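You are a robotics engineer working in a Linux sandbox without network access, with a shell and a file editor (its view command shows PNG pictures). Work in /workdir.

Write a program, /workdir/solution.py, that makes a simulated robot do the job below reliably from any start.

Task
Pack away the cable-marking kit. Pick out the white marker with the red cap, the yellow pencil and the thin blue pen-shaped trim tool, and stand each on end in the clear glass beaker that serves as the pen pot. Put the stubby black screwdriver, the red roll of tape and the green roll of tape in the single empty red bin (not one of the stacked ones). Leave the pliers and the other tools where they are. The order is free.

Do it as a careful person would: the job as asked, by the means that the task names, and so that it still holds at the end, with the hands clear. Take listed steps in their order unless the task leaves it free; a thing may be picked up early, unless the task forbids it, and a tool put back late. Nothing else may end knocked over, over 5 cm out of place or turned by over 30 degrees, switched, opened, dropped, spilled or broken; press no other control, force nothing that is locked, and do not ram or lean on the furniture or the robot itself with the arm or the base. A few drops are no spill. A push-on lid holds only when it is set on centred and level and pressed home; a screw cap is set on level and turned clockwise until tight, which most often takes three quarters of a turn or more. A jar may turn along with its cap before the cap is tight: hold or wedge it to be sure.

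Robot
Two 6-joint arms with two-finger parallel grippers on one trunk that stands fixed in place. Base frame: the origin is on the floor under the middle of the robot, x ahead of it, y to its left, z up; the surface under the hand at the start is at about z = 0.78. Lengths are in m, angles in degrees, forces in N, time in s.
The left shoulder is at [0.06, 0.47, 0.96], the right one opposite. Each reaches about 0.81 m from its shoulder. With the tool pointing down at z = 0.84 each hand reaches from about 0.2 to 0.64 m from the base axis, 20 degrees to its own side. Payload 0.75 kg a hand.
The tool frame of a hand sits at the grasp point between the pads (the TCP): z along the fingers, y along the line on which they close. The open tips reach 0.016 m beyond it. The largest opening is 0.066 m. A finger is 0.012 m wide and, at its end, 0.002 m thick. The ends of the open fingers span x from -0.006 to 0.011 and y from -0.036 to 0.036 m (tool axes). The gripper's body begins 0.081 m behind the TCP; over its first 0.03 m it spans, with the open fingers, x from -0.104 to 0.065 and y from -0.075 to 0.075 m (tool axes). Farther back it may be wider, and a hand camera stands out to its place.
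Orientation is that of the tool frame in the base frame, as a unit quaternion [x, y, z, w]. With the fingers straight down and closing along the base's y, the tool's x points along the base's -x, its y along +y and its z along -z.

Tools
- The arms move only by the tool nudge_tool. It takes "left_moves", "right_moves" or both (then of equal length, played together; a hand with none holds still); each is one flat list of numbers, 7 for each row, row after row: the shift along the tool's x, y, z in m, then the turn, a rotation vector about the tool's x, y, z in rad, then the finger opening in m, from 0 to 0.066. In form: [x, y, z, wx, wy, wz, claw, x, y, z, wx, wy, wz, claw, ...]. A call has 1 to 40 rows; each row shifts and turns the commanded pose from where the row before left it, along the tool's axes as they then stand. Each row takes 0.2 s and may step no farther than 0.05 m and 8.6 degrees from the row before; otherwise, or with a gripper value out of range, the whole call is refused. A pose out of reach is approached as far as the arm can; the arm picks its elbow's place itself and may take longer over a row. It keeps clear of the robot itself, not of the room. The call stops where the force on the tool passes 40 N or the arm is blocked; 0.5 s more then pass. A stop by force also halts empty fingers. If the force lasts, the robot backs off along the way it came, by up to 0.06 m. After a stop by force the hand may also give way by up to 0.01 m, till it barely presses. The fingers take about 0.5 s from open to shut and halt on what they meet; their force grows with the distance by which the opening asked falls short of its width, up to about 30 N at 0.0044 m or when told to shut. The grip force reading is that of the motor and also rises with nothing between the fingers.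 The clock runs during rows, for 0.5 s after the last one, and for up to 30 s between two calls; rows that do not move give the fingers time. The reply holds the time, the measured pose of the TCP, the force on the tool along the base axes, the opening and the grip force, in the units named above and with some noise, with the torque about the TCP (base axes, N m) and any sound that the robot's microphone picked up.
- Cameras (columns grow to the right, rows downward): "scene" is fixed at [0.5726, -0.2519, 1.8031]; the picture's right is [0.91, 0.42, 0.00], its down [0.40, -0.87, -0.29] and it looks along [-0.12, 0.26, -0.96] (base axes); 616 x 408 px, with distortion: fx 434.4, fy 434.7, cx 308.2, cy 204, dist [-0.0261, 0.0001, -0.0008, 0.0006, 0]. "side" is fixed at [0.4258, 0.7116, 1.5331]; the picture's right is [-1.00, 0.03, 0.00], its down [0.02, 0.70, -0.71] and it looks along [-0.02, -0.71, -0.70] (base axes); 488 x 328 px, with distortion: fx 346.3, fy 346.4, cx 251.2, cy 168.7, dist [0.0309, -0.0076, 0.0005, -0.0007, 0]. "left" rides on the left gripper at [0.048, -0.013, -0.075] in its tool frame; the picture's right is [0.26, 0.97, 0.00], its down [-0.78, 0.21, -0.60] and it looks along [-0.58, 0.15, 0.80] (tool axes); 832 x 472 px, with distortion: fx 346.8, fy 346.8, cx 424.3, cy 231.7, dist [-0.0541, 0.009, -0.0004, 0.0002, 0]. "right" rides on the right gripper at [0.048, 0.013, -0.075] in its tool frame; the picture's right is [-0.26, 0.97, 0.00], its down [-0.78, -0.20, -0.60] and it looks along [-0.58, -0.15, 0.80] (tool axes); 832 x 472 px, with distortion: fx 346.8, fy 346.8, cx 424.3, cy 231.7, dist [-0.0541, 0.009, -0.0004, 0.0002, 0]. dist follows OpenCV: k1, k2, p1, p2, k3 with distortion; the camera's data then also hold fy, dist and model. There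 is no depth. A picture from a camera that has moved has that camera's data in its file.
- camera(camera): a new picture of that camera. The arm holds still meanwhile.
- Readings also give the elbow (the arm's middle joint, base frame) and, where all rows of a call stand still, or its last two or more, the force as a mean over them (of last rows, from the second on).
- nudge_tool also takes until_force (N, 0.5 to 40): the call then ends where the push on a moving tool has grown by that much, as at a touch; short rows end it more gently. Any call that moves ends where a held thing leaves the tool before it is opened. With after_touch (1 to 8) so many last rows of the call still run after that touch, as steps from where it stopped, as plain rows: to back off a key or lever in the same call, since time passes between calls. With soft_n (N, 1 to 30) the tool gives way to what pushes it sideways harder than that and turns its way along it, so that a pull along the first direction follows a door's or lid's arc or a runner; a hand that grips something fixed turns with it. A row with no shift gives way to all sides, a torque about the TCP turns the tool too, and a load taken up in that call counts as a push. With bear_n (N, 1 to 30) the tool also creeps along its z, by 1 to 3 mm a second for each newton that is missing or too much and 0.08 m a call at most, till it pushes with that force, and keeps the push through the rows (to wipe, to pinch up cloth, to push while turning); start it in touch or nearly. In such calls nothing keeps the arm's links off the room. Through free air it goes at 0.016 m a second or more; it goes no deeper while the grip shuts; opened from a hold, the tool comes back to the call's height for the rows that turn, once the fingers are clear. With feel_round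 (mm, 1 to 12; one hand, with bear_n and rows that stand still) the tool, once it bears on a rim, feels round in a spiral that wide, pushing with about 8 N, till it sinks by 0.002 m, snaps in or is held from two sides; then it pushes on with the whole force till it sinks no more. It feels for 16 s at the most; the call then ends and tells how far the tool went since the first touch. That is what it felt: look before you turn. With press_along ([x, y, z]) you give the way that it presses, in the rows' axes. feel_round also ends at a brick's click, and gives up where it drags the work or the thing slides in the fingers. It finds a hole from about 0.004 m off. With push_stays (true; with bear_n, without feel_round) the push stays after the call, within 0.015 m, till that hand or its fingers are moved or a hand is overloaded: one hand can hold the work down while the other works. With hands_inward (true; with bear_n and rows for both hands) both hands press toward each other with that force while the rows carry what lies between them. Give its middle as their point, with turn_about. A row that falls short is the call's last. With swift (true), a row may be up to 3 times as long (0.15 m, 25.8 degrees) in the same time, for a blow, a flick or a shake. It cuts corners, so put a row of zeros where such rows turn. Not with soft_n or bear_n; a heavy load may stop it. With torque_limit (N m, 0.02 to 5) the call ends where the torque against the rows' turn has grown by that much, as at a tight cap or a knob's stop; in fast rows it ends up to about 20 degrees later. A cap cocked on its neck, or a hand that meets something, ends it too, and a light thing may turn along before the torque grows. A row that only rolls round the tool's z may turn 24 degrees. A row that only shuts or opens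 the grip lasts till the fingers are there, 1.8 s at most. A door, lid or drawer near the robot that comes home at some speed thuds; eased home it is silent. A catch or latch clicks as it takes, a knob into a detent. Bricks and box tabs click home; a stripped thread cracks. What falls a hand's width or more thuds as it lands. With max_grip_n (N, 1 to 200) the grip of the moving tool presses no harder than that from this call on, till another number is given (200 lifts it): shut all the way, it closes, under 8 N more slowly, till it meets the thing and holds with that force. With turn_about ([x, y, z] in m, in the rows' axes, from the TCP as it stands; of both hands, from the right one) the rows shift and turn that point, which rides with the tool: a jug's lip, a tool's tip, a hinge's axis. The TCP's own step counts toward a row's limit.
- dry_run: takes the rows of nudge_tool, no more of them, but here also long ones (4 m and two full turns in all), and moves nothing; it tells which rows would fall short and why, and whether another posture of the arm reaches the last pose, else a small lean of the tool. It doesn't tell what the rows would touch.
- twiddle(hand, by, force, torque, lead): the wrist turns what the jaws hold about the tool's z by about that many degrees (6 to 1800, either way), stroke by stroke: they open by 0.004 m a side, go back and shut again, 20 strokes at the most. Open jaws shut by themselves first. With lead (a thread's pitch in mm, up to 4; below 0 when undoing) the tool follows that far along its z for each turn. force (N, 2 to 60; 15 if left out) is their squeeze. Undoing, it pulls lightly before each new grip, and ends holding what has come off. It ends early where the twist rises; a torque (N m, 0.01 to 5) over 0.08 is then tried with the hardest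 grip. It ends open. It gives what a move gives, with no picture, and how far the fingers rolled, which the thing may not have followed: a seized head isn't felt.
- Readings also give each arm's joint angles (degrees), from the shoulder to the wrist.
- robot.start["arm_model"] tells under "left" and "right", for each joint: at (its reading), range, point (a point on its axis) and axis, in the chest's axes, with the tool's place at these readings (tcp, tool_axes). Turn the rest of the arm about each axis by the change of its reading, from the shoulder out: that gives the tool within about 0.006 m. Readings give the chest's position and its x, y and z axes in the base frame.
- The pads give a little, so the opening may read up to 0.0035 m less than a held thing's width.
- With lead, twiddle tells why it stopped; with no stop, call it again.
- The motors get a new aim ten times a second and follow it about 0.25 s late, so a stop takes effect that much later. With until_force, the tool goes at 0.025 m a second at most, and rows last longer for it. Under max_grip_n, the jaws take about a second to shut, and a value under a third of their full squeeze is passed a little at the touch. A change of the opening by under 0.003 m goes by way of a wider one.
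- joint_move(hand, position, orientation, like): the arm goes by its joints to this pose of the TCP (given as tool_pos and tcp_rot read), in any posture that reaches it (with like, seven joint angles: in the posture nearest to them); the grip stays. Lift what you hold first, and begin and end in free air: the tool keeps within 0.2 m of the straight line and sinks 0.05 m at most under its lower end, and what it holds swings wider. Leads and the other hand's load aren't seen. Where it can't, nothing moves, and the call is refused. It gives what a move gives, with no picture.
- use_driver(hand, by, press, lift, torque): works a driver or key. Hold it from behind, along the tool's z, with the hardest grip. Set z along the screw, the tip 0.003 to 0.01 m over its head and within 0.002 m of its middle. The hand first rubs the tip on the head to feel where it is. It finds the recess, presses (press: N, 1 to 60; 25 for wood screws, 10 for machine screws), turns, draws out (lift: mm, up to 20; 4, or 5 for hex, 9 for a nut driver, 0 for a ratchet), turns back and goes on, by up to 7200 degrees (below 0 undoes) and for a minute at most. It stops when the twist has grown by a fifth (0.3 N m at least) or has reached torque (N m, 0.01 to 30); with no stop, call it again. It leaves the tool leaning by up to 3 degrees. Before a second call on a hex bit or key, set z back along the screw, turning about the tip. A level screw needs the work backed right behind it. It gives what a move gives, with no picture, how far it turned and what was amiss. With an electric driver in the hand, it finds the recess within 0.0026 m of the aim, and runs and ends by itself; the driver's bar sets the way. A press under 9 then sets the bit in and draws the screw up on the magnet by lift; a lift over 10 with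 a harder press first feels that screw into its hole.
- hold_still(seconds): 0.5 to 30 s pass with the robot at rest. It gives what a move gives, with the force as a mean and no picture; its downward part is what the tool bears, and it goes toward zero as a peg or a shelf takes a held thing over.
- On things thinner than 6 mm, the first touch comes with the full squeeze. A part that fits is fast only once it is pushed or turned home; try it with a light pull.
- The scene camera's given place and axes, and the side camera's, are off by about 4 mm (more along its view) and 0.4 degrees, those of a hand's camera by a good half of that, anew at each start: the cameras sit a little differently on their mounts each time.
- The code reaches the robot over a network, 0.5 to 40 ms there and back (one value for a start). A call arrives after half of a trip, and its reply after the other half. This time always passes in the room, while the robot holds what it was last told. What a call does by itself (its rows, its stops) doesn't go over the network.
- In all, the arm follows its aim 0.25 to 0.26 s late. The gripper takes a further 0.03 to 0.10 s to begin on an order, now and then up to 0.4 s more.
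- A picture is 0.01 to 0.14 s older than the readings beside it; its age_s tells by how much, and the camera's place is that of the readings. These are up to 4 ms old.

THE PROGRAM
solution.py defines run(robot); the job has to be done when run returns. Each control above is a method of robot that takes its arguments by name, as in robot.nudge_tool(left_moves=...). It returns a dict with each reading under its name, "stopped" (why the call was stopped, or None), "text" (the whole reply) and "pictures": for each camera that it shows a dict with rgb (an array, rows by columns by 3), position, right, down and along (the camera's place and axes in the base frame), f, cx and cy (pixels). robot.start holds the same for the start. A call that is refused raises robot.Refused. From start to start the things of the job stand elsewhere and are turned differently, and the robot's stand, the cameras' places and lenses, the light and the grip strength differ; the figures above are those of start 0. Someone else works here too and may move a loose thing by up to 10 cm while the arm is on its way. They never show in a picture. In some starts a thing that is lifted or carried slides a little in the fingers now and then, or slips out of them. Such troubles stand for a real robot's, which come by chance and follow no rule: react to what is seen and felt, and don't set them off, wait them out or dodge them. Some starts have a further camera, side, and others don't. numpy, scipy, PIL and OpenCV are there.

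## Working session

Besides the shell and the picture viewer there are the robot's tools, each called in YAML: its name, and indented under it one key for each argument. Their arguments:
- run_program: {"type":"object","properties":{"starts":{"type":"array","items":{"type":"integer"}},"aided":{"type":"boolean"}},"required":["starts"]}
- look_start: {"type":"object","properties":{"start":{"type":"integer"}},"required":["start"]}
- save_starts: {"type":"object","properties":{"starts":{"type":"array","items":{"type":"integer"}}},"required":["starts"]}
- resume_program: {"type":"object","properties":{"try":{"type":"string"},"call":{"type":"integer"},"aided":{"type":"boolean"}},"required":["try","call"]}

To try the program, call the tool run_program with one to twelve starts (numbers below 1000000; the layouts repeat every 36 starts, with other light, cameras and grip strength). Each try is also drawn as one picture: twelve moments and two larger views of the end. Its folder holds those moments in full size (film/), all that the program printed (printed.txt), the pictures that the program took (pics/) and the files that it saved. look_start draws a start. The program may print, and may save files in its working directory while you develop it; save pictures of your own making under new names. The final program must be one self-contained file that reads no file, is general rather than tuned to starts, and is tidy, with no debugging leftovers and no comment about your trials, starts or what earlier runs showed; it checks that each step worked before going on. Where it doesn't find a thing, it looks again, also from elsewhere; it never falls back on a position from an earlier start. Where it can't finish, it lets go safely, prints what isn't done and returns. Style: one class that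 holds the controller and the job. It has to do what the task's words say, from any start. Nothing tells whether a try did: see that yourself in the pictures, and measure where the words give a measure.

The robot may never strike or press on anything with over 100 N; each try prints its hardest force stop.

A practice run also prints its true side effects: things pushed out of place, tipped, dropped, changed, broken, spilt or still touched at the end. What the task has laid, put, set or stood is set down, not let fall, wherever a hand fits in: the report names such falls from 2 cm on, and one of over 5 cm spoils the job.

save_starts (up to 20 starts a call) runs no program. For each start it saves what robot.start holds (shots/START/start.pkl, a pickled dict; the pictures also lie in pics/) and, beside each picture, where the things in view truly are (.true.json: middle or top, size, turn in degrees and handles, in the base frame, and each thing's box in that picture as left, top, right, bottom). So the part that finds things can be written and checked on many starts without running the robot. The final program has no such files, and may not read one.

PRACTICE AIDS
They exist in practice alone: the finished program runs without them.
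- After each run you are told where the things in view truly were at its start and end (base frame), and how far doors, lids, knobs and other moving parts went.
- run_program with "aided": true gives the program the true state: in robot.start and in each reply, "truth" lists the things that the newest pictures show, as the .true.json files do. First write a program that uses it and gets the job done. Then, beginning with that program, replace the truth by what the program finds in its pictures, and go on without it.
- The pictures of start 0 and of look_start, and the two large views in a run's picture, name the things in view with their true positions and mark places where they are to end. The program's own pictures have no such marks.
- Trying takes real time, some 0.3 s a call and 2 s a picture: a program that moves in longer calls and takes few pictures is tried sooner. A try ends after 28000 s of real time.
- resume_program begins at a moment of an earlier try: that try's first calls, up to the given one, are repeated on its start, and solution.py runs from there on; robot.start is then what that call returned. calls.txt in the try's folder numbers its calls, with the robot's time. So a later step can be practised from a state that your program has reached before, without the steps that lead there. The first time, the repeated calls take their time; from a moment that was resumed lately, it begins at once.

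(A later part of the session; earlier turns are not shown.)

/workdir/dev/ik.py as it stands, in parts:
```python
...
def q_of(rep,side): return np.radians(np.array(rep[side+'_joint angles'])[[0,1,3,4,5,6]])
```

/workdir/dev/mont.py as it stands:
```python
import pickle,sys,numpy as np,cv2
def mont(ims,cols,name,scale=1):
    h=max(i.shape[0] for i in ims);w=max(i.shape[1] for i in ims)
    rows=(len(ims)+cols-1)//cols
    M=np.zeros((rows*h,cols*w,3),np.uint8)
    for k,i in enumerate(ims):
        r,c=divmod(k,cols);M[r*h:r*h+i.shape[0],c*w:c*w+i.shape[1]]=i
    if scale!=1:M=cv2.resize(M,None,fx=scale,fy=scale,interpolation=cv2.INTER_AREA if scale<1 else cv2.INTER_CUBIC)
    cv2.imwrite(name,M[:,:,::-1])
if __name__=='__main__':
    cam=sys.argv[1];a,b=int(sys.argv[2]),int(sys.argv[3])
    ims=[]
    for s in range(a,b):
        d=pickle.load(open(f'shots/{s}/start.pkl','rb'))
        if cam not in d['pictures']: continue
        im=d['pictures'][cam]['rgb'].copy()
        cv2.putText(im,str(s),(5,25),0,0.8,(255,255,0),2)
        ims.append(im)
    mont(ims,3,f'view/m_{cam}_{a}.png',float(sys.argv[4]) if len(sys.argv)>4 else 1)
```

run_program:
  starts: [36,37,38,39,40,41,42,43,44,45,46,47]
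  aided: true

```text
start 36: the program ran to its end; ended at 13 s after 13 calls; force stops 0; side effects: none; picture: runs/007_start36/film.png
truly, at the start (base frame, m): marker pen middle [0.511, 0.299, 0.789], turned 94.0 degrees; lab beaker middle [0.47, 0.14, 0.827], turned -11.0 degrees; pencil middle [0.464, 0.281, 0.783], turned 2.0 degrees; trim tool middle [0.387, 0.096, 0.783], turned 180.0 degrees; stubby screwdriver middle [0.451, -0.178, 0.796], turned -61.0 degrees; stacking parts bin middle [0.48, -0.05, 0.82], turned -90.0 degrees; insulating tape middle [0.522, -0.28, 0.789], turned 172.0 degrees; insulating tape middle [0.617, 0.241, 0.789], turned 46.0 degrees
truly, at the end (base frame, m): marker pen middle [0.511, 0.299, 0.789], turned 94.0 degrees; lab beaker middle [0.47, 0.14, 0.827], turned -11.0 degrees; pencil middle [0.464, 0.281, 0.783], turned 2.0 degrees; trim tool middle [0.387, 0.096, 0.783], turned 180.0 degrees; stubby screwdriver middle [0.451, -0.178, 0.796], turned -61.0 degrees; stacking parts bin middle [0.48, -0.05, 0.82], turned -90.0 degrees; insulating tape middle [0.522, -0.28, 0.789], turned 172.0 degrees; insulating tape middle [0.617, 0.241, 0.789], turned 46.0 degrees; power resistor middle [0.64, -0.25, 0.785], turned -75.0 degrees; nine volt battery middle [0.66, -0.12, 0.804], turned -102.0 degrees; blackened fuse middle [0.62, -0.35, 0.783], turned 10.0 degrees; pliers middle [0.723, 0.128, 0.788], turned 18.0 degrees; glass fuse middle [0.63, -0.45, 0.783], turned -20.0 degrees; notebook middle [0.72, 0.41, 0.786], turned -77.0 degrees; circuit board middle [0.72, -0.39, 0.787], turned -96.0 degrees; lithium cell middle [0.797, -0.183, 0.794], turned -86.0 degrees

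start 37: the program ran to its end; ended at 13 s after 13 calls; force stops 0; side effects: none; picture: runs/007_start37/film.png
truly, at the start (base frame, m): marker pen middle [0.315, 0.15, 0.789], turned -177.0 degrees; lab beaker middle [0.461, 0.01, 0.827], turned -19.0 degrees; pencil middle [0.422, 0.183, 0.783], turned 20.0 degrees; trim tool middle [0.346, 0.016, 0.783], turned 52.0 degrees; stubby screwdriver middle [0.306, -0.417, 0.796], turned 119.0 degrees; stacking parts bin middle [0.336, -0.109, 0.82], turned -86.0 degrees; insulating tape middle [0.488, -0.329, 0.789], turned 132.0 degrees; insulating tape middle [0.648, 0.131, 0.789], turned 104.0 degrees; nine volt battery middle [0.61, -0.22, 0.804], turned -102.0 degrees; power resistor middle [0.59, -0.35, 0.785], turned -75.0 degrees; cross screwdriver middle [0.68, -0.09, 0.795], turned -28.0 degrees
truly, at the end (base frame, m): marker pen middle [0.315, 0.15, 0.789], turned -177.0 degrees; lab beaker middle [0.461, 0.01, 0.827], turned -19.0 degrees; pencil middle [0.422, 0.183, 0.783], turned 20.0 degrees; trim tool middle [0.346, 0.016, 0.783], turned 52.0 degrees; stubby screwdriver middle [0.306, -0.417, 0.796], turned 119.0 degrees; stacking parts bin middle [0.336, -0.109, 0.82], turned -86.0 degrees; insulating tape middle [0.488, -0.329, 0.789], turned 132.0 degrees; insulating tape middle [0.648, 0.131, 0.789], turned 104.0 degrees; nine volt battery middle [0.61, -0.22, 0.804], turned -102.0 degrees; power resistor middle [0.59, -0.35, 0.785], turned -75.0 degrees; notebook middle [0.67, 0.31, 0.786], turned -77.0 degrees; cross screwdriver middle [0.68, -0.09, 0.795], turned -28.0 degrees; blackened fuse middle [0.57, -0.45, 0.783], turned 10.0 degrees; lithium cell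 middle [0.747, -0.283, 0.794], turned -86.0 degrees; lithium cell middle [0.749, -0.308, 0.794], turned -86.0 degrees; pliers middle [0.673, 0.028, 0.788], turned 18.0 degrees

start 38: the program ran to its end; ended at 13 s after 13 calls; force stops 0; side effects: none; picture: runs/007_start38/film.png
truly, at the start (base frame, m): marker pen middle [0.433, 0.288, 0.789], turned 59.0 degrees; lab beaker middle [0.564, 0.047, 0.827], turned -3.0 degrees; pencil middle [0.421, 0.11, 0.783], turned 165.0 degrees; trim tool middle [0.382, 0.014, 0.783], turned 88.0 degrees; stubby screwdriver middle [0.451, -0.363, 0.796], turned -176.0 degrees; stacking parts bin middle [0.401, -0.1, 0.82], turned 80.0 degrees; insulating tape middle [0.523, -0.285, 0.789], turned -19.0 degrees; insulating tape middle [0.554, 0.143, 0.789], turned 55.0 degrees; nine volt battery middle [0.66, -0.17, 0.804], turned -102.0 degrees; power resistor middle [0.64, -0.3, 0.785], turned -75.0 degrees; blackened fuse middle [0.62, -0.4, 0.783], turned 10.0 degrees
truly, at the end (base frame, m): marker pen middle [0.433, 0.288, 0.789], turned 59.0 degrees; lab beaker middle [0.564, 0.047, 0.827], turned -3.0 degrees; pencil middle [0.421, 0.11, 0.783], turned 165.0 degrees; trim tool middle [0.382, 0.014, 0.783], turned 88.0 degrees; stubby screwdriver middle [0.451, -0.363, 0.796], turned -176.0 degrees; stacking parts bin middle [0.401, -0.1, 0.82], turned 80.0 degrees; insulating tape middle [0.523, -0.285, 0.789], turned -19.0 degrees; insulating tape middle [0.554, 0.143, 0.789], turned 55.0 degrees; nine volt battery middle [0.66, -0.17, 0.804], turned -102.0 degrees; power resistor middle [0.64, -0.3, 0.785], turned -75.0 degrees; blackened fuse middle [0.62, -0.4, 0.783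], turned 10.0 degrees; notebook middle [0.72, 0.36, 0.786], turned -77.0 degrees; pliers middle [0.723, 0.078, 0.788], turned 18.0 degrees; cross screwdriver middle [0.73, -0.04, 0.795], turned -28.0 degrees; lithium cell middle [0.797, -0.233, 0.794], turned -86.0 degrees; lithium cell middle [0.799, -0.258, 0.794], turned -86.0 degrees

start 39: the program ran to its end; ended at 13 s after 13 calls; force stops 0; side effects: none; picture: runs/007_start39/film.png
truly, at the start (base frame, m): marker pen middle [0.419, 0.324, 0.789], turned -142.0 degrees; lab beaker middle [0.541, 0.112, 0.827], turned -75.0 degrees; pencil middle [0.323, 0.177, 0.783], turned -65.0 degrees; trim tool middle [0.381, 0.094, 0.783], turned 93.0 degrees; stubby screwdriver middle [0.325, -0.217, 0.796], turned -80.0 degrees; stacking parts bin middle [0.467, -0.05, 0.82], turned -122.0 degrees; insulating tape middle [0.54, -0.318, 0.789], turned -117.0 degrees; insulating tape middle [0.564, 0.223, 0.789], turned 132.0 degrees
truly, at the end (base frame, m): marker pen middle [0.419, 0.324, 0.789], turned -142.0 degrees; lab beaker middle [0.541, 0.112, 0.827], turned -75.0 degrees; pencil middle [0.323, 0.177, 0.783], turned -65.0 degrees; trim tool middle [0.381, 0.094, 0.783], turned 93.0 degrees; stubby screwdriver middle [0.325, -0.217, 0.796], turned -80.0 degrees; stacking parts bin middle [0.467, -0.05, 0.82], turned -122.0 degrees; insulating tape middle [0.54, -0.318, 0.789], turned -117.0 degrees; insulating tape middle [0.564, 0.223, 0.789], turned 132.0 degrees; power resistor middle [0.64, -0.25, 0.785], turned -75.0 degrees; nine volt battery middle [0.66, -0.12, 0.804], turned -102.0 degrees; blackened fuse middle [0.62, -0.35, 0.783], turned 10.0 degrees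; pliers middle [0.723, 0.128, 0.788], turned 18.0 degrees; glass fuse middle [0.63, -0.45, 0.783], turned -20.0 degrees; circuit board middle [0.72, -0.39, 0.787], turned -96.0 degrees; notebook middle [0.72, 0.41, 0.786], turned -77.0 degrees; cross screwdriver middle [0.73, 0.01, 0.795], turned -28.0 degrees

start 40: the program ran to its end; ended at 13 s after 13 calls; force stops 0; side effects: none; picture: runs/007_start40/film.png
truly, at the start (base frame, m): marker pen middle [0.447, 0.239, 0.789], turned 164.0 degrees; lab beaker middle [0.597, 0.02, 0.827], turned 106.0 degrees; pencil middle [0.561, 0.219, 0.783], turned 2.0 degrees; trim tool middle [0.468, 0.067, 0.783], turned -45.0 degrees; stubby screwdriver middle [0.423, -0.333, 0.796], turned -15.0 degrees; stacking parts bin middle [0.401, -0.151, 0.82], turned -5.0 degrees; insulating tape middle [0.566, -0.312, 0.789], turned -153.0 degrees; insulating tape middle [0.653, 0.188, 0.789], turned 61.0 degrees
truly, at the end (base frame, m): marker pen middle [0.447, 0.239, 0.789], turned 164.0 degrees; lab beaker middle [0.597, 0.02, 0.827], turned 106.0 degrees; pencil middle [0.561, 0.219, 0.783], turned 2.0 degrees; trim tool middle [0.468, 0.067, 0.783], turned -45.0 degrees; stubby screwdriver middle [0.423, -0.333, 0.796], turned -15.0 degrees; stacking parts bin middle [0.401, -0.151, 0.82], turned -5.0 degrees; insulating tape middle [0.566, -0.312, 0.789], turned -153.0 degrees; insulating tape middle [0.653, 0.188, 0.789], turned 61.0 degrees; nine volt battery middle [0.71, -0.17, 0.804], turned -102.0 degrees; power resistor middle [0.69, -0.3, 0.785], turned -75.0 degrees; blackened fuse middle [0.67, -0.4, 0.783], turned 10.0 degrees; pliers middle [0.773, 0.078, 0.788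], turned 18.0 degrees; notebook middle [0.77, 0.36, 0.786], turned -77.0 degrees; cross screwdriver middle [0.78, -0.04, 0.795], turned -28.0 degrees; glass fuse middle [0.68, -0.5, 0.783], turned -20.0 degrees; lithium cell middle [0.847, -0.233, 0.794], turned -86.0 degrees

start 41: the program ran to its end; ended at 13 s after 13 calls; force stops 0; side effects: none; picture: runs/007_start41/film.png
truly, at the start (base frame, m): marker pen middle [0.432, 0.215, 0.789], turned 127.0 degrees; lab beaker middle [0.403, 0.083, 0.827], turned 131.0 degrees; pencil middle [0.285, 0.174, 0.783], turned 95.0 degrees; trim tool middle [0.294, -0.097, 0.783], turned 16.0 degrees; stubby screwdriver middle [0.346, -0.337, 0.796], turned 73.0 degrees; stacking parts bin middle [0.445, -0.125, 0.82], turned -163.0 degrees; insulating tape middle [0.456, -0.424, 0.789], turned 0.0 degrees; insulating tape middle [0.557, 0.15, 0.789], turned 53.0 degrees; nine volt battery middle [0.61, -0.22, 0.804], turned -102.0 degrees; power resistor middle [0.59, -0.35, 0.785], turned -75.0 degrees
truly, at the end (base frame, m): marker pen middle [0.432, 0.215, 0.789], turned 127.0 degrees; lab beaker middle [0.403, 0.083, 0.827], turned 131.0 degrees; pencil middle [0.285, 0.174, 0.783], turned 95.0 degrees; trim tool middle [0.294, -0.097, 0.783], turned 16.0 degrees; stubby screwdriver middle [0.346, -0.337, 0.796], turned 73.0 degrees; stacking parts bin middle [0.445, -0.125, 0.82], turned -163.0 degrees; insulating tape middle [0.456, -0.424, 0.789], turned 0.0 degrees; insulating tape middle [0.557, 0.15, 0.789], turned 53.0 degrees; nine volt battery middle [0.61, -0.22, 0.804], turned -102.0 degrees; power resistor middle [0.59, -0.35, 0.785], turned -75.0 degrees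; notebook middle [0.67, 0.31, 0.786], turned -77.0 degrees; cross screwdriver middle [0.68, -0.09, 0.795], turned -28.0 degrees; blackened fuse middle [0.57, -0.45, 0.783], turned 10.0 degrees; lithium cell middle [0.747, -0.283, 0.794], turned -86.0 degrees; lithium cell middle [0.749, -0.308, 0.794], turned -86.0 degrees; pliers middle [0.673, 0.028, 0.788], turned 18.0 degrees

start 42: the program ran to its end; ended at 13 s after 13 calls; force stops 0; side effects: none; picture: runs/007_start42/film.png
truly, at the start (base frame, m): marker pen middle [0.414, 0.228, 0.789], turned 13.0 degrees; lab beaker middle [0.562, -0.004, 0.827], turned 77.0 degrees; pencil middle [0.353, 0.108, 0.783], turned 135.0 degrees; trim tool middle [0.473, 0.05, 0.783], turned 6.0 degrees; stubby screwdriver middle [0.366, -0.278, 0.796], turned -146.0 degrees; stacking parts bin middle [0.453, -0.128, 0.82], turned 98.0 degrees; insulating tape middle [0.541, -0.309, 0.789], turned 157.0 degrees; insulating tape middle [0.576, 0.154, 0.789], turned -161.0 degrees
truly, at the end (base frame, m): marker pen middle [0.414, 0.228, 0.789], turned 13.0 degrees; lab beaker middle [0.562, -0.004, 0.827], turned 77.0 degrees; pencil middle [0.353, 0.108, 0.783], turned 135.0 degrees; trim tool middle [0.473, 0.05, 0.783], turned 6.0 degrees; stubby screwdriver middle [0.366, -0.278, 0.796], turned -146.0 degrees; stacking parts bin middle [0.453, -0.128, 0.82], turned 98.0 degrees; insulating tape middle [0.541, -0.309, 0.789], turned 157.0 degrees; insulating tape middle [0.576, 0.154, 0.789], turned -161.0 degrees; nine volt battery middle [0.66, -0.22, 0.804], turned -102.0 degrees; power resistor middle [0.64, -0.35, 0.785], turned -75.0 degrees; notebook middle [0.72,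 0.31, 0.786], turned -77.0 degrees; cross screwdriver middle [0.73, -0.09, 0.795], turned -28.0 degrees; blackened fuse middle [0.62, -0.45, 0.783], turned 10.0 degrees; pliers middle [0.723, 0.028, 0.788], turned 18.0 degrees; lithium cell middle [0.797, -0.283, 0.794], turned -86.0 degrees; lithium cell middle [0.799, -0.308, 0.794], turned -86.0 degrees

start 43: the program ran to its end; ended at 13 s after 13 calls; force stops 0; side effects: none; picture: runs/007_start43/film.png
truly, at the start (base frame, m): marker pen middle [0.407, 0.216, 0.789], turned 8.0 degrees; lab beaker middle [0.565, 0.014, 0.827], turned -92.0 degrees; pencil middle [0.35, 0.11, 0.783], turned -139.0 degrees; trim tool middle [0.434, 0.117, 0.783], turned 22.0 degrees; stubby screwdriver middle [0.444, -0.277, 0.796], turned 87.0 degrees; stacking parts bin middle [0.399, -0.101, 0.82], turned -92.0 degrees; insulating tape middle [0.525, -0.299, 0.789], turned -113.0 degrees; insulating tape middle [0.572, 0.179, 0.789], turned 104.0 degrees
truly, at the end (base frame, m): marker pen middle [0.407, 0.216, 0.789], turned 8.0 degrees; lab beaker middle [0.565, 0.014, 0.827], turned -92.0 degrees; pencil middle [0.35, 0.11, 0.783], turned -139.0 degrees; trim tool middle [0.434, 0.117, 0.783], turned 22.0 degrees; stubby screwdriver middle [0.444, -0.277, 0.796], turned 87.0 degrees; stacking parts bin middle [0.399, -0.101, 0.82], turned -92.0 degrees; insulating tape middle [0.525, -0.299, 0.789], turned -113.0 degrees; insulating tape middle [0.572, 0.179, 0.789], turned 104.0 degrees; nine volt battery middle [0.66, -0.17, 0.804], turned -102.0 degrees; power resistor middle [0.64, -0.3, 0.785], turned -75.0 degrees; blackened fuse middle [0.62, -0.4, 0.783], turned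 10.0 degrees; notebook middle [0.72, 0.36, 0.786], turned -77.0 degrees; pliers middle [0.723, 0.078, 0.788], turned 18.0 degrees; cross screwdriver middle [0.73, -0.04, 0.795], turned -28.0 degrees; lithium cell middle [0.797, -0.233, 0.794], turned -86.0 degrees; lithium cell middle [0.799, -0.258, 0.794], turned -86.0 degrees

start 44: the program ran to its end; ended at 13 s after 13 calls; force stops 0; side effects: none; picture: runs/007_start44/film.png
truly, at the start (base frame, m): marker pen middle [0.587, 0.233, 0.789], turned 91.0 degrees; lab beaker middle [0.496, 0.14, 0.827], turned 80.0 degrees; pencil middle [0.426, 0.327, 0.783], turned -160.0 degrees; trim tool middle [0.472, 0.001, 0.783], turned -137.0 degrees; stubby screwdriver middle [0.441, -0.193, 0.796], turned -62.0 degrees; stacking parts bin middle [0.59, -0.043, 0.82], turned 3.0 degrees; insulating tape middle [0.592, -0.28, 0.789], turned 123.0 degrees; insulating tape middle [0.72, 0.253, 0.789], turned 179.0 degrees
truly, at the end (base frame, m): marker pen middle [0.587, 0.233, 0.789], turned 91.0 degrees; lab beaker middle [0.496, 0.14, 0.827], turned 80.0 degrees; pencil middle [0.426, 0.327, 0.783], turned -160.0 degrees; trim tool middle [0.472, 0.001, 0.783], turned -137.0 degrees; stubby screwdriver middle [0.441, -0.193, 0.796], turned -62.0 degrees; stacking parts bin middle [0.59, -0.043, 0.82], turned 3.0 degrees; insulating tape middle [0.592, -0.28, 0.789], turned 123.0 degrees; insulating tape middle [0.72, 0.253, 0.789], turned 179.0 degrees; power resistor middle [0.69, -0.25, 0.785], turned -75.0 degrees; nine volt battery middle [0.71, -0.12, 0.804], turned -102.0 degrees; blackened fuse middle [0.67, -0.35, 0.783], turned 10.0 degrees; pliers middle [0.773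, 0.128, 0.788], turned 18.0 degrees; glass fuse middle [0.68, -0.45, 0.783], turned -20.0 degrees; circuit board middle [0.77, -0.39, 0.787], turned -96.0 degrees; notebook middle [0.77, 0.41, 0.786], turned -77.0 degrees; cross screwdriver middle [0.78, 0.01, 0.795], turned -28.0 degrees

start 45: the program ran to its end; ended at 13 s after 13 calls; force stops 0; side effects: none; picture: runs/007_start45/film.png
truly, at the start (base frame, m): marker pen middle [0.413, 0.313, 0.789], turned -84.0 degrees; lab beaker middle [0.439, 0.096, 0.827], turned 67.0 degrees; pencil middle [0.356, 0.192, 0.783], turned 114.0 degrees; trim tool middle [0.323, 0.085, 0.783], turned 123.0 degrees; stubby screwdriver middle [0.386, -0.276, 0.796], turned 65.0 degrees; stacking parts bin middle [0.44, -0.05, 0.82], turned 83.0 degrees; insulating tape middle [0.514, -0.233, 0.789], turned 88.0 degrees; insulating tape middle [0.685, 0.236, 0.789], turned -3.0 degrees; nine volt battery middle [0.61, -0.12, 0.804], turned -102.0 degrees; pliers middle [0.673, 0.128, 0.788], turned 18.0 degrees
truly, at the end (base frame, m): marker pen middle [0.413, 0.313, 0.789], turned -84.0 degrees; lab beaker middle [0.439, 0.096, 0.827], turned 67.0 degrees; pencil middle [0.356, 0.192, 0.783], turned 114.0 degrees; trim tool middle [0.323, 0.085, 0.783], turned 123.0 degrees; stubby screwdriver middle [0.386, -0.276, 0.796], turned 65.0 degrees; stacking parts bin middle [0.44, -0.05, 0.82], turned 83.0 degrees; insulating tape middle [0.514, -0.233, 0.789], turned 88.0 degrees; insulating tape middle [0.685, 0.236, 0.789], turned -3.0 degrees; power resistor middle [0.59, -0.25, 0.785], turned -75.0 degrees; nine volt battery middle [0.61, -0.12, 0.804], turned -102.0 degrees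; blackened fuse middle [0.57, -0.35, 0.783], turned 10.0 degrees; pliers middle [0.673, 0.128, 0.788], turned 18.0 degrees; circuit board middle [0.67, -0.39, 0.787], turned -96.0 degrees; glass fuse middle [0.58, -0.45, 0.783], turned -20.0 degrees; lithium cell middle [0.749, -0.208, 0.794], turned -86.0 degrees; lithium cell middle [0.747, -0.183, 0.794], turned -86.0 degrees

start 46: the program ran to its end; ended at 13 s after 13 calls; force stops 0; side effects: none; picture: runs/007_start46/film.png
truly, at the start (base frame, m): marker pen middle [0.47, 0.322, 0.789], turned -40.0 degrees; lab beaker middle [0.548, -0.027, 0.827], turned -71.0 degrees; pencil middle [0.32, 0.203, 0.783], turned 125.0 degrees; trim tool middle [0.346, 0.117, 0.783], turned -96.0 degrees; stubby screwdriver middle [0.335, -0.359, 0.796], turned -38.0 degrees; stacking parts bin middle [0.384, -0.084, 0.82], turned -7.0 degrees; insulating tape middle [0.563, -0.322, 0.789], turned 164.0 degrees; insulating tape middle [0.708, 0.194, 0.789], turned 31.0 degrees
truly, at the end (base frame, m): marker pen middle [0.47, 0.322, 0.789], turned -40.0 degrees; lab beaker middle [0.548, -0.027, 0.827], turned -71.0 degrees; pencil middle [0.32, 0.203, 0.783], turned 125.0 degrees; trim tool middle [0.346, 0.117, 0.783], turned -96.0 degrees; stubby screwdriver middle [0.335, -0.359, 0.796], turned -38.0 degrees; stacking parts bin middle [0.384, -0.084, 0.82], turned -7.0 degrees; insulating tape middle [0.563, -0.322, 0.789], turned 164.0 degrees; insulating tape middle [0.708, 0.194, 0.789], turned 31.0 degrees; nine volt battery middle [0.66, -0.17, 0.804], turned -102.0 degrees; power resistor middle [0.64, -0.3, 0.785], turned -75.0 degrees; blackened fuse middle [0.62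, -0.4, 0.783], turned 10.0 degrees; pliers middle [0.723, 0.078, 0.788], turned 18.0 degrees; notebook middle [0.72, 0.36, 0.786], turned -77.0 degrees; cross screwdriver middle [0.73, -0.04, 0.795], turned -28.0 degrees; lithium cell middle [0.797, -0.233, 0.794], turned -86.0 degrees; lithium cell middle [0.799, -0.258, 0.794], turned -86.0 degrees

start 47: the program ran to its end; ended at 13 s after 13 calls; force stops 0; side effects: none; picture: runs/007_start47/film.png
truly, at the start (base frame, m): marker pen middle [0.52, 0.296, 0.789], turned 75.0 degrees; lab beaker middle [0.614, 0.047, 0.827], turned 165.0 degrees; pencil middle [0.414, 0.287, 0.783], turned 98.0 degrees; trim tool middle [0.501, 0.072, 0.783], turned -129.0 degrees; stubby screwdriver middle [0.495, -0.244, 0.796], turned -171.0 degrees; stacking parts bin middle [0.399, -0.052, 0.82], turned 91.0 degrees; insulating tape middle [0.565, -0.373, 0.789], turned -1.0 degrees; insulating tape middle [0.663, 0.196, 0.789], turned 64.0 degrees
truly, at the end (base frame, m): marker pen middle [0.52, 0.296, 0.789], turned 75.0 degrees; lab beaker middle [0.614, 0.047, 0.827], turned 165.0 degrees; pencil middle [0.414, 0.287, 0.783], turned 98.0 degrees; trim tool middle [0.501, 0.072, 0.783], turned -129.0 degrees; stubby screwdriver middle [0.495, -0.244, 0.796], turned -171.0 degrees; stacking parts bin middle [0.399, -0.052, 0.82], turned 91.0 degrees; insulating tape middle [0.565, -0.373, 0.789], turned -1.0 degrees; insulating tape middle [0.663, 0.196, 0.789], turned 64.0 degrees; nine volt battery middle [0.71, -0.17, 0.804], turned -102.0 degrees; power resistor middle [0.69, -0.3, 0.785], turned -75.0 degrees; blackened fuse middle [0.67, -0.4, 0.783], turned 10.0 degrees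; notebook middle [0.77, 0.36, 0.786], turned -77.0 degrees; pliers middle [0.773, 0.078, 0.788], turned 18.0 degrees; cross screwdriver middle [0.78, -0.04, 0.795], turned -28.0 degrees; glass fuse middle [0.68, -0.5, 0.783], turned -20.0 degrees; lithium cell middle [0.847, -0.233, 0.794], turned -86.0 degrees
```

```bash
cd /workdir; cat > dev/v1.py <<'EOF'
import pickle,glob,sys
from mont import *
ims=[]
for s in range(36,48):
    L=pickle.load(open(f'runs/007_start{s}/log.pkl','rb'))
    ims.append([r for k,r,c in L if k=='cam' and c=='scene'][0]['pictures']['scene']['rgb'])
mont(ims,3,'view/a.png')
ims=[]
for s in (37,42):
    L=pickle.load(open(f'runs/007_start{s}/log.pkl','rb'))
    ims+=[r['pictures'][c]['rgb'] for k,r,c in L if k=='cam' and c in('left','right')]
mont(ims,3,'view/b.png',.7)
from ik import *
E=[]
for s in range(36,48):
    L=pickle.load(open(f'runs/007_start{s}/log.pkl','rb'))
    E.append([[np.degrees(q_of(r,a)-c[0][a]) for a in('left','right')] for k,r,c in L if k=='move'][1:])
E=np.array(E);np.set_printoptions(precision=2,suppress=True,linewidth=200)
print(E.mean(0).reshape(3,-1));print(E.std(0).reshape(3,-1))
EOF
PYTHONPATH=dev python3 dev/v1.py
```

```text
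Traceback (most recent call last):
  File "/workdir/dev/v1.py", line 2, in <module>
    from mont import *
  File "/workdir/dev/mont.py", line 1, in <module>
    import pickle,sys,numpy as np,cv2
ModuleNotFoundError: No module named 'cv2'
```

View /workdir/view/a.png

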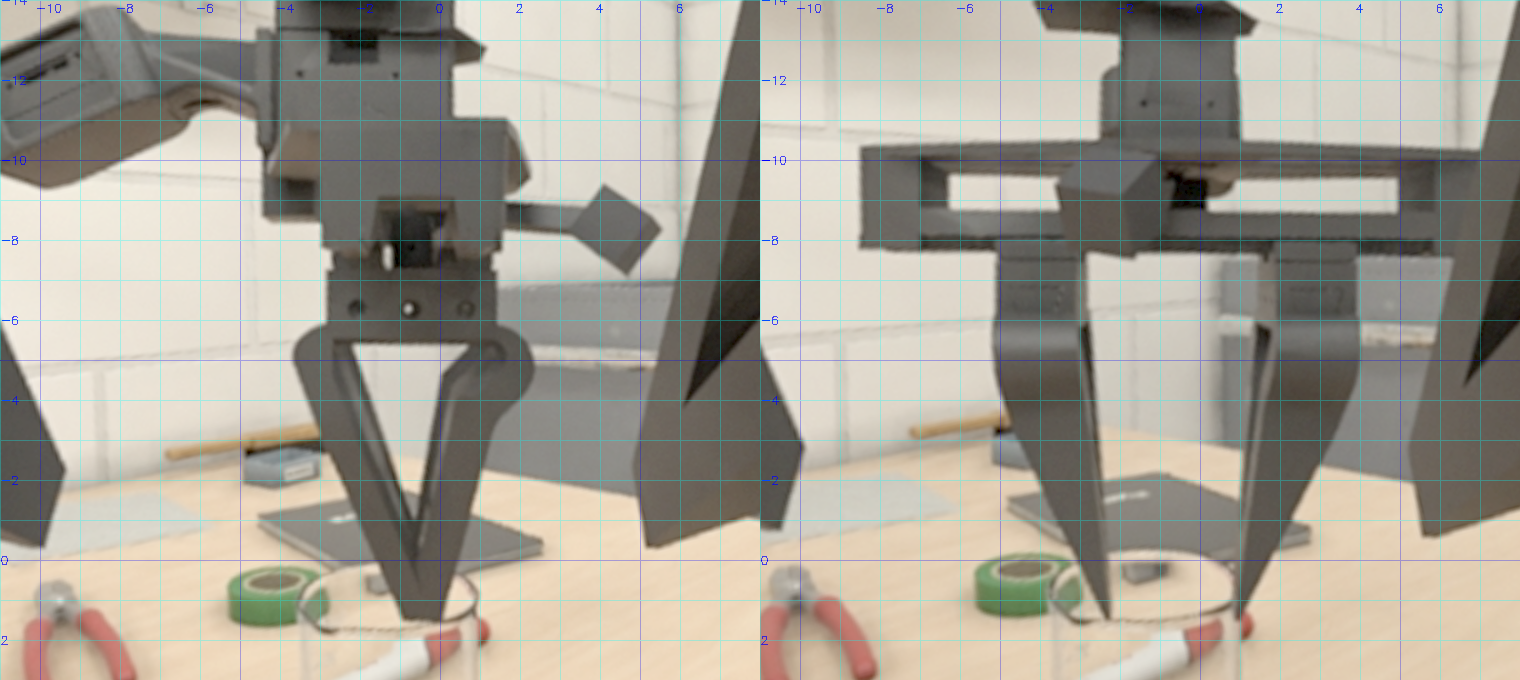

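View /workdir/view/b.png

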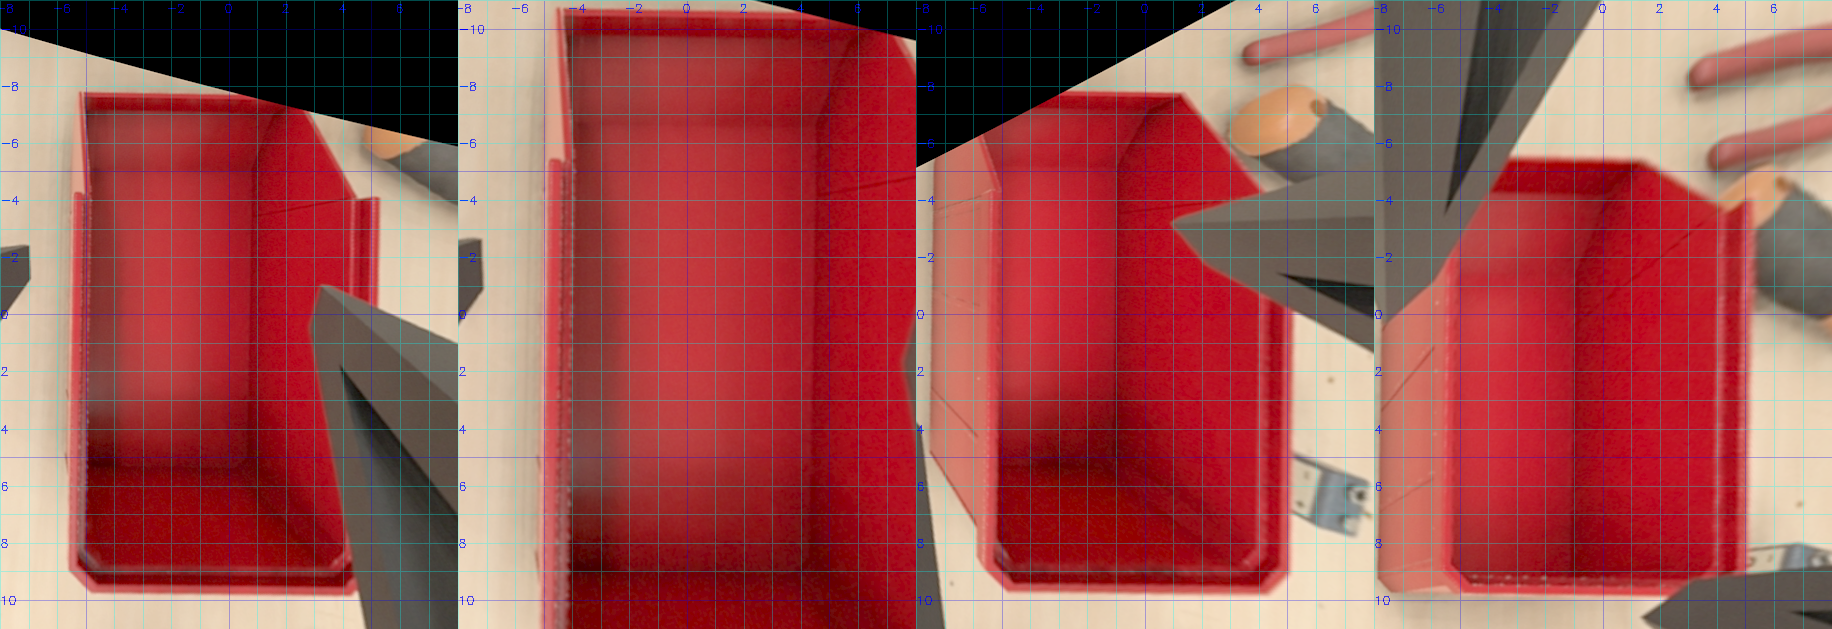

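```bash
cd /workdir; python3 dev/v1.py
```

```text
[[-0.03  0.15  0.15  0.04 -0.03 -0.   -0.03  0.15  0.15  0.03  0.03 -0.07]
 [ 0.02  0.2   0.11 -0.23  0.03  0.01  0.11  0.21  0.08 -0.34 -0.04  0.13]
 [-0.03  0.09  0.35 -0.05 -0.14  0.15  0.03  0.18  0.1  -0.06  0.06  0.13]]
[[0.14 0.07 0.16 0.1  0.22 0.14 0.08 0.19 0.17 0.1  0.16 0.14]
 [0.07 0.1  0.1  0.1  0.18 0.21 0.12 0.11 0.14 0.15 0.17 0.32]
 [0.08 0.15 0.22 0.16 0.18 0.22 0.09 0.1  0.13 0.14 0.2  0.22]]
```

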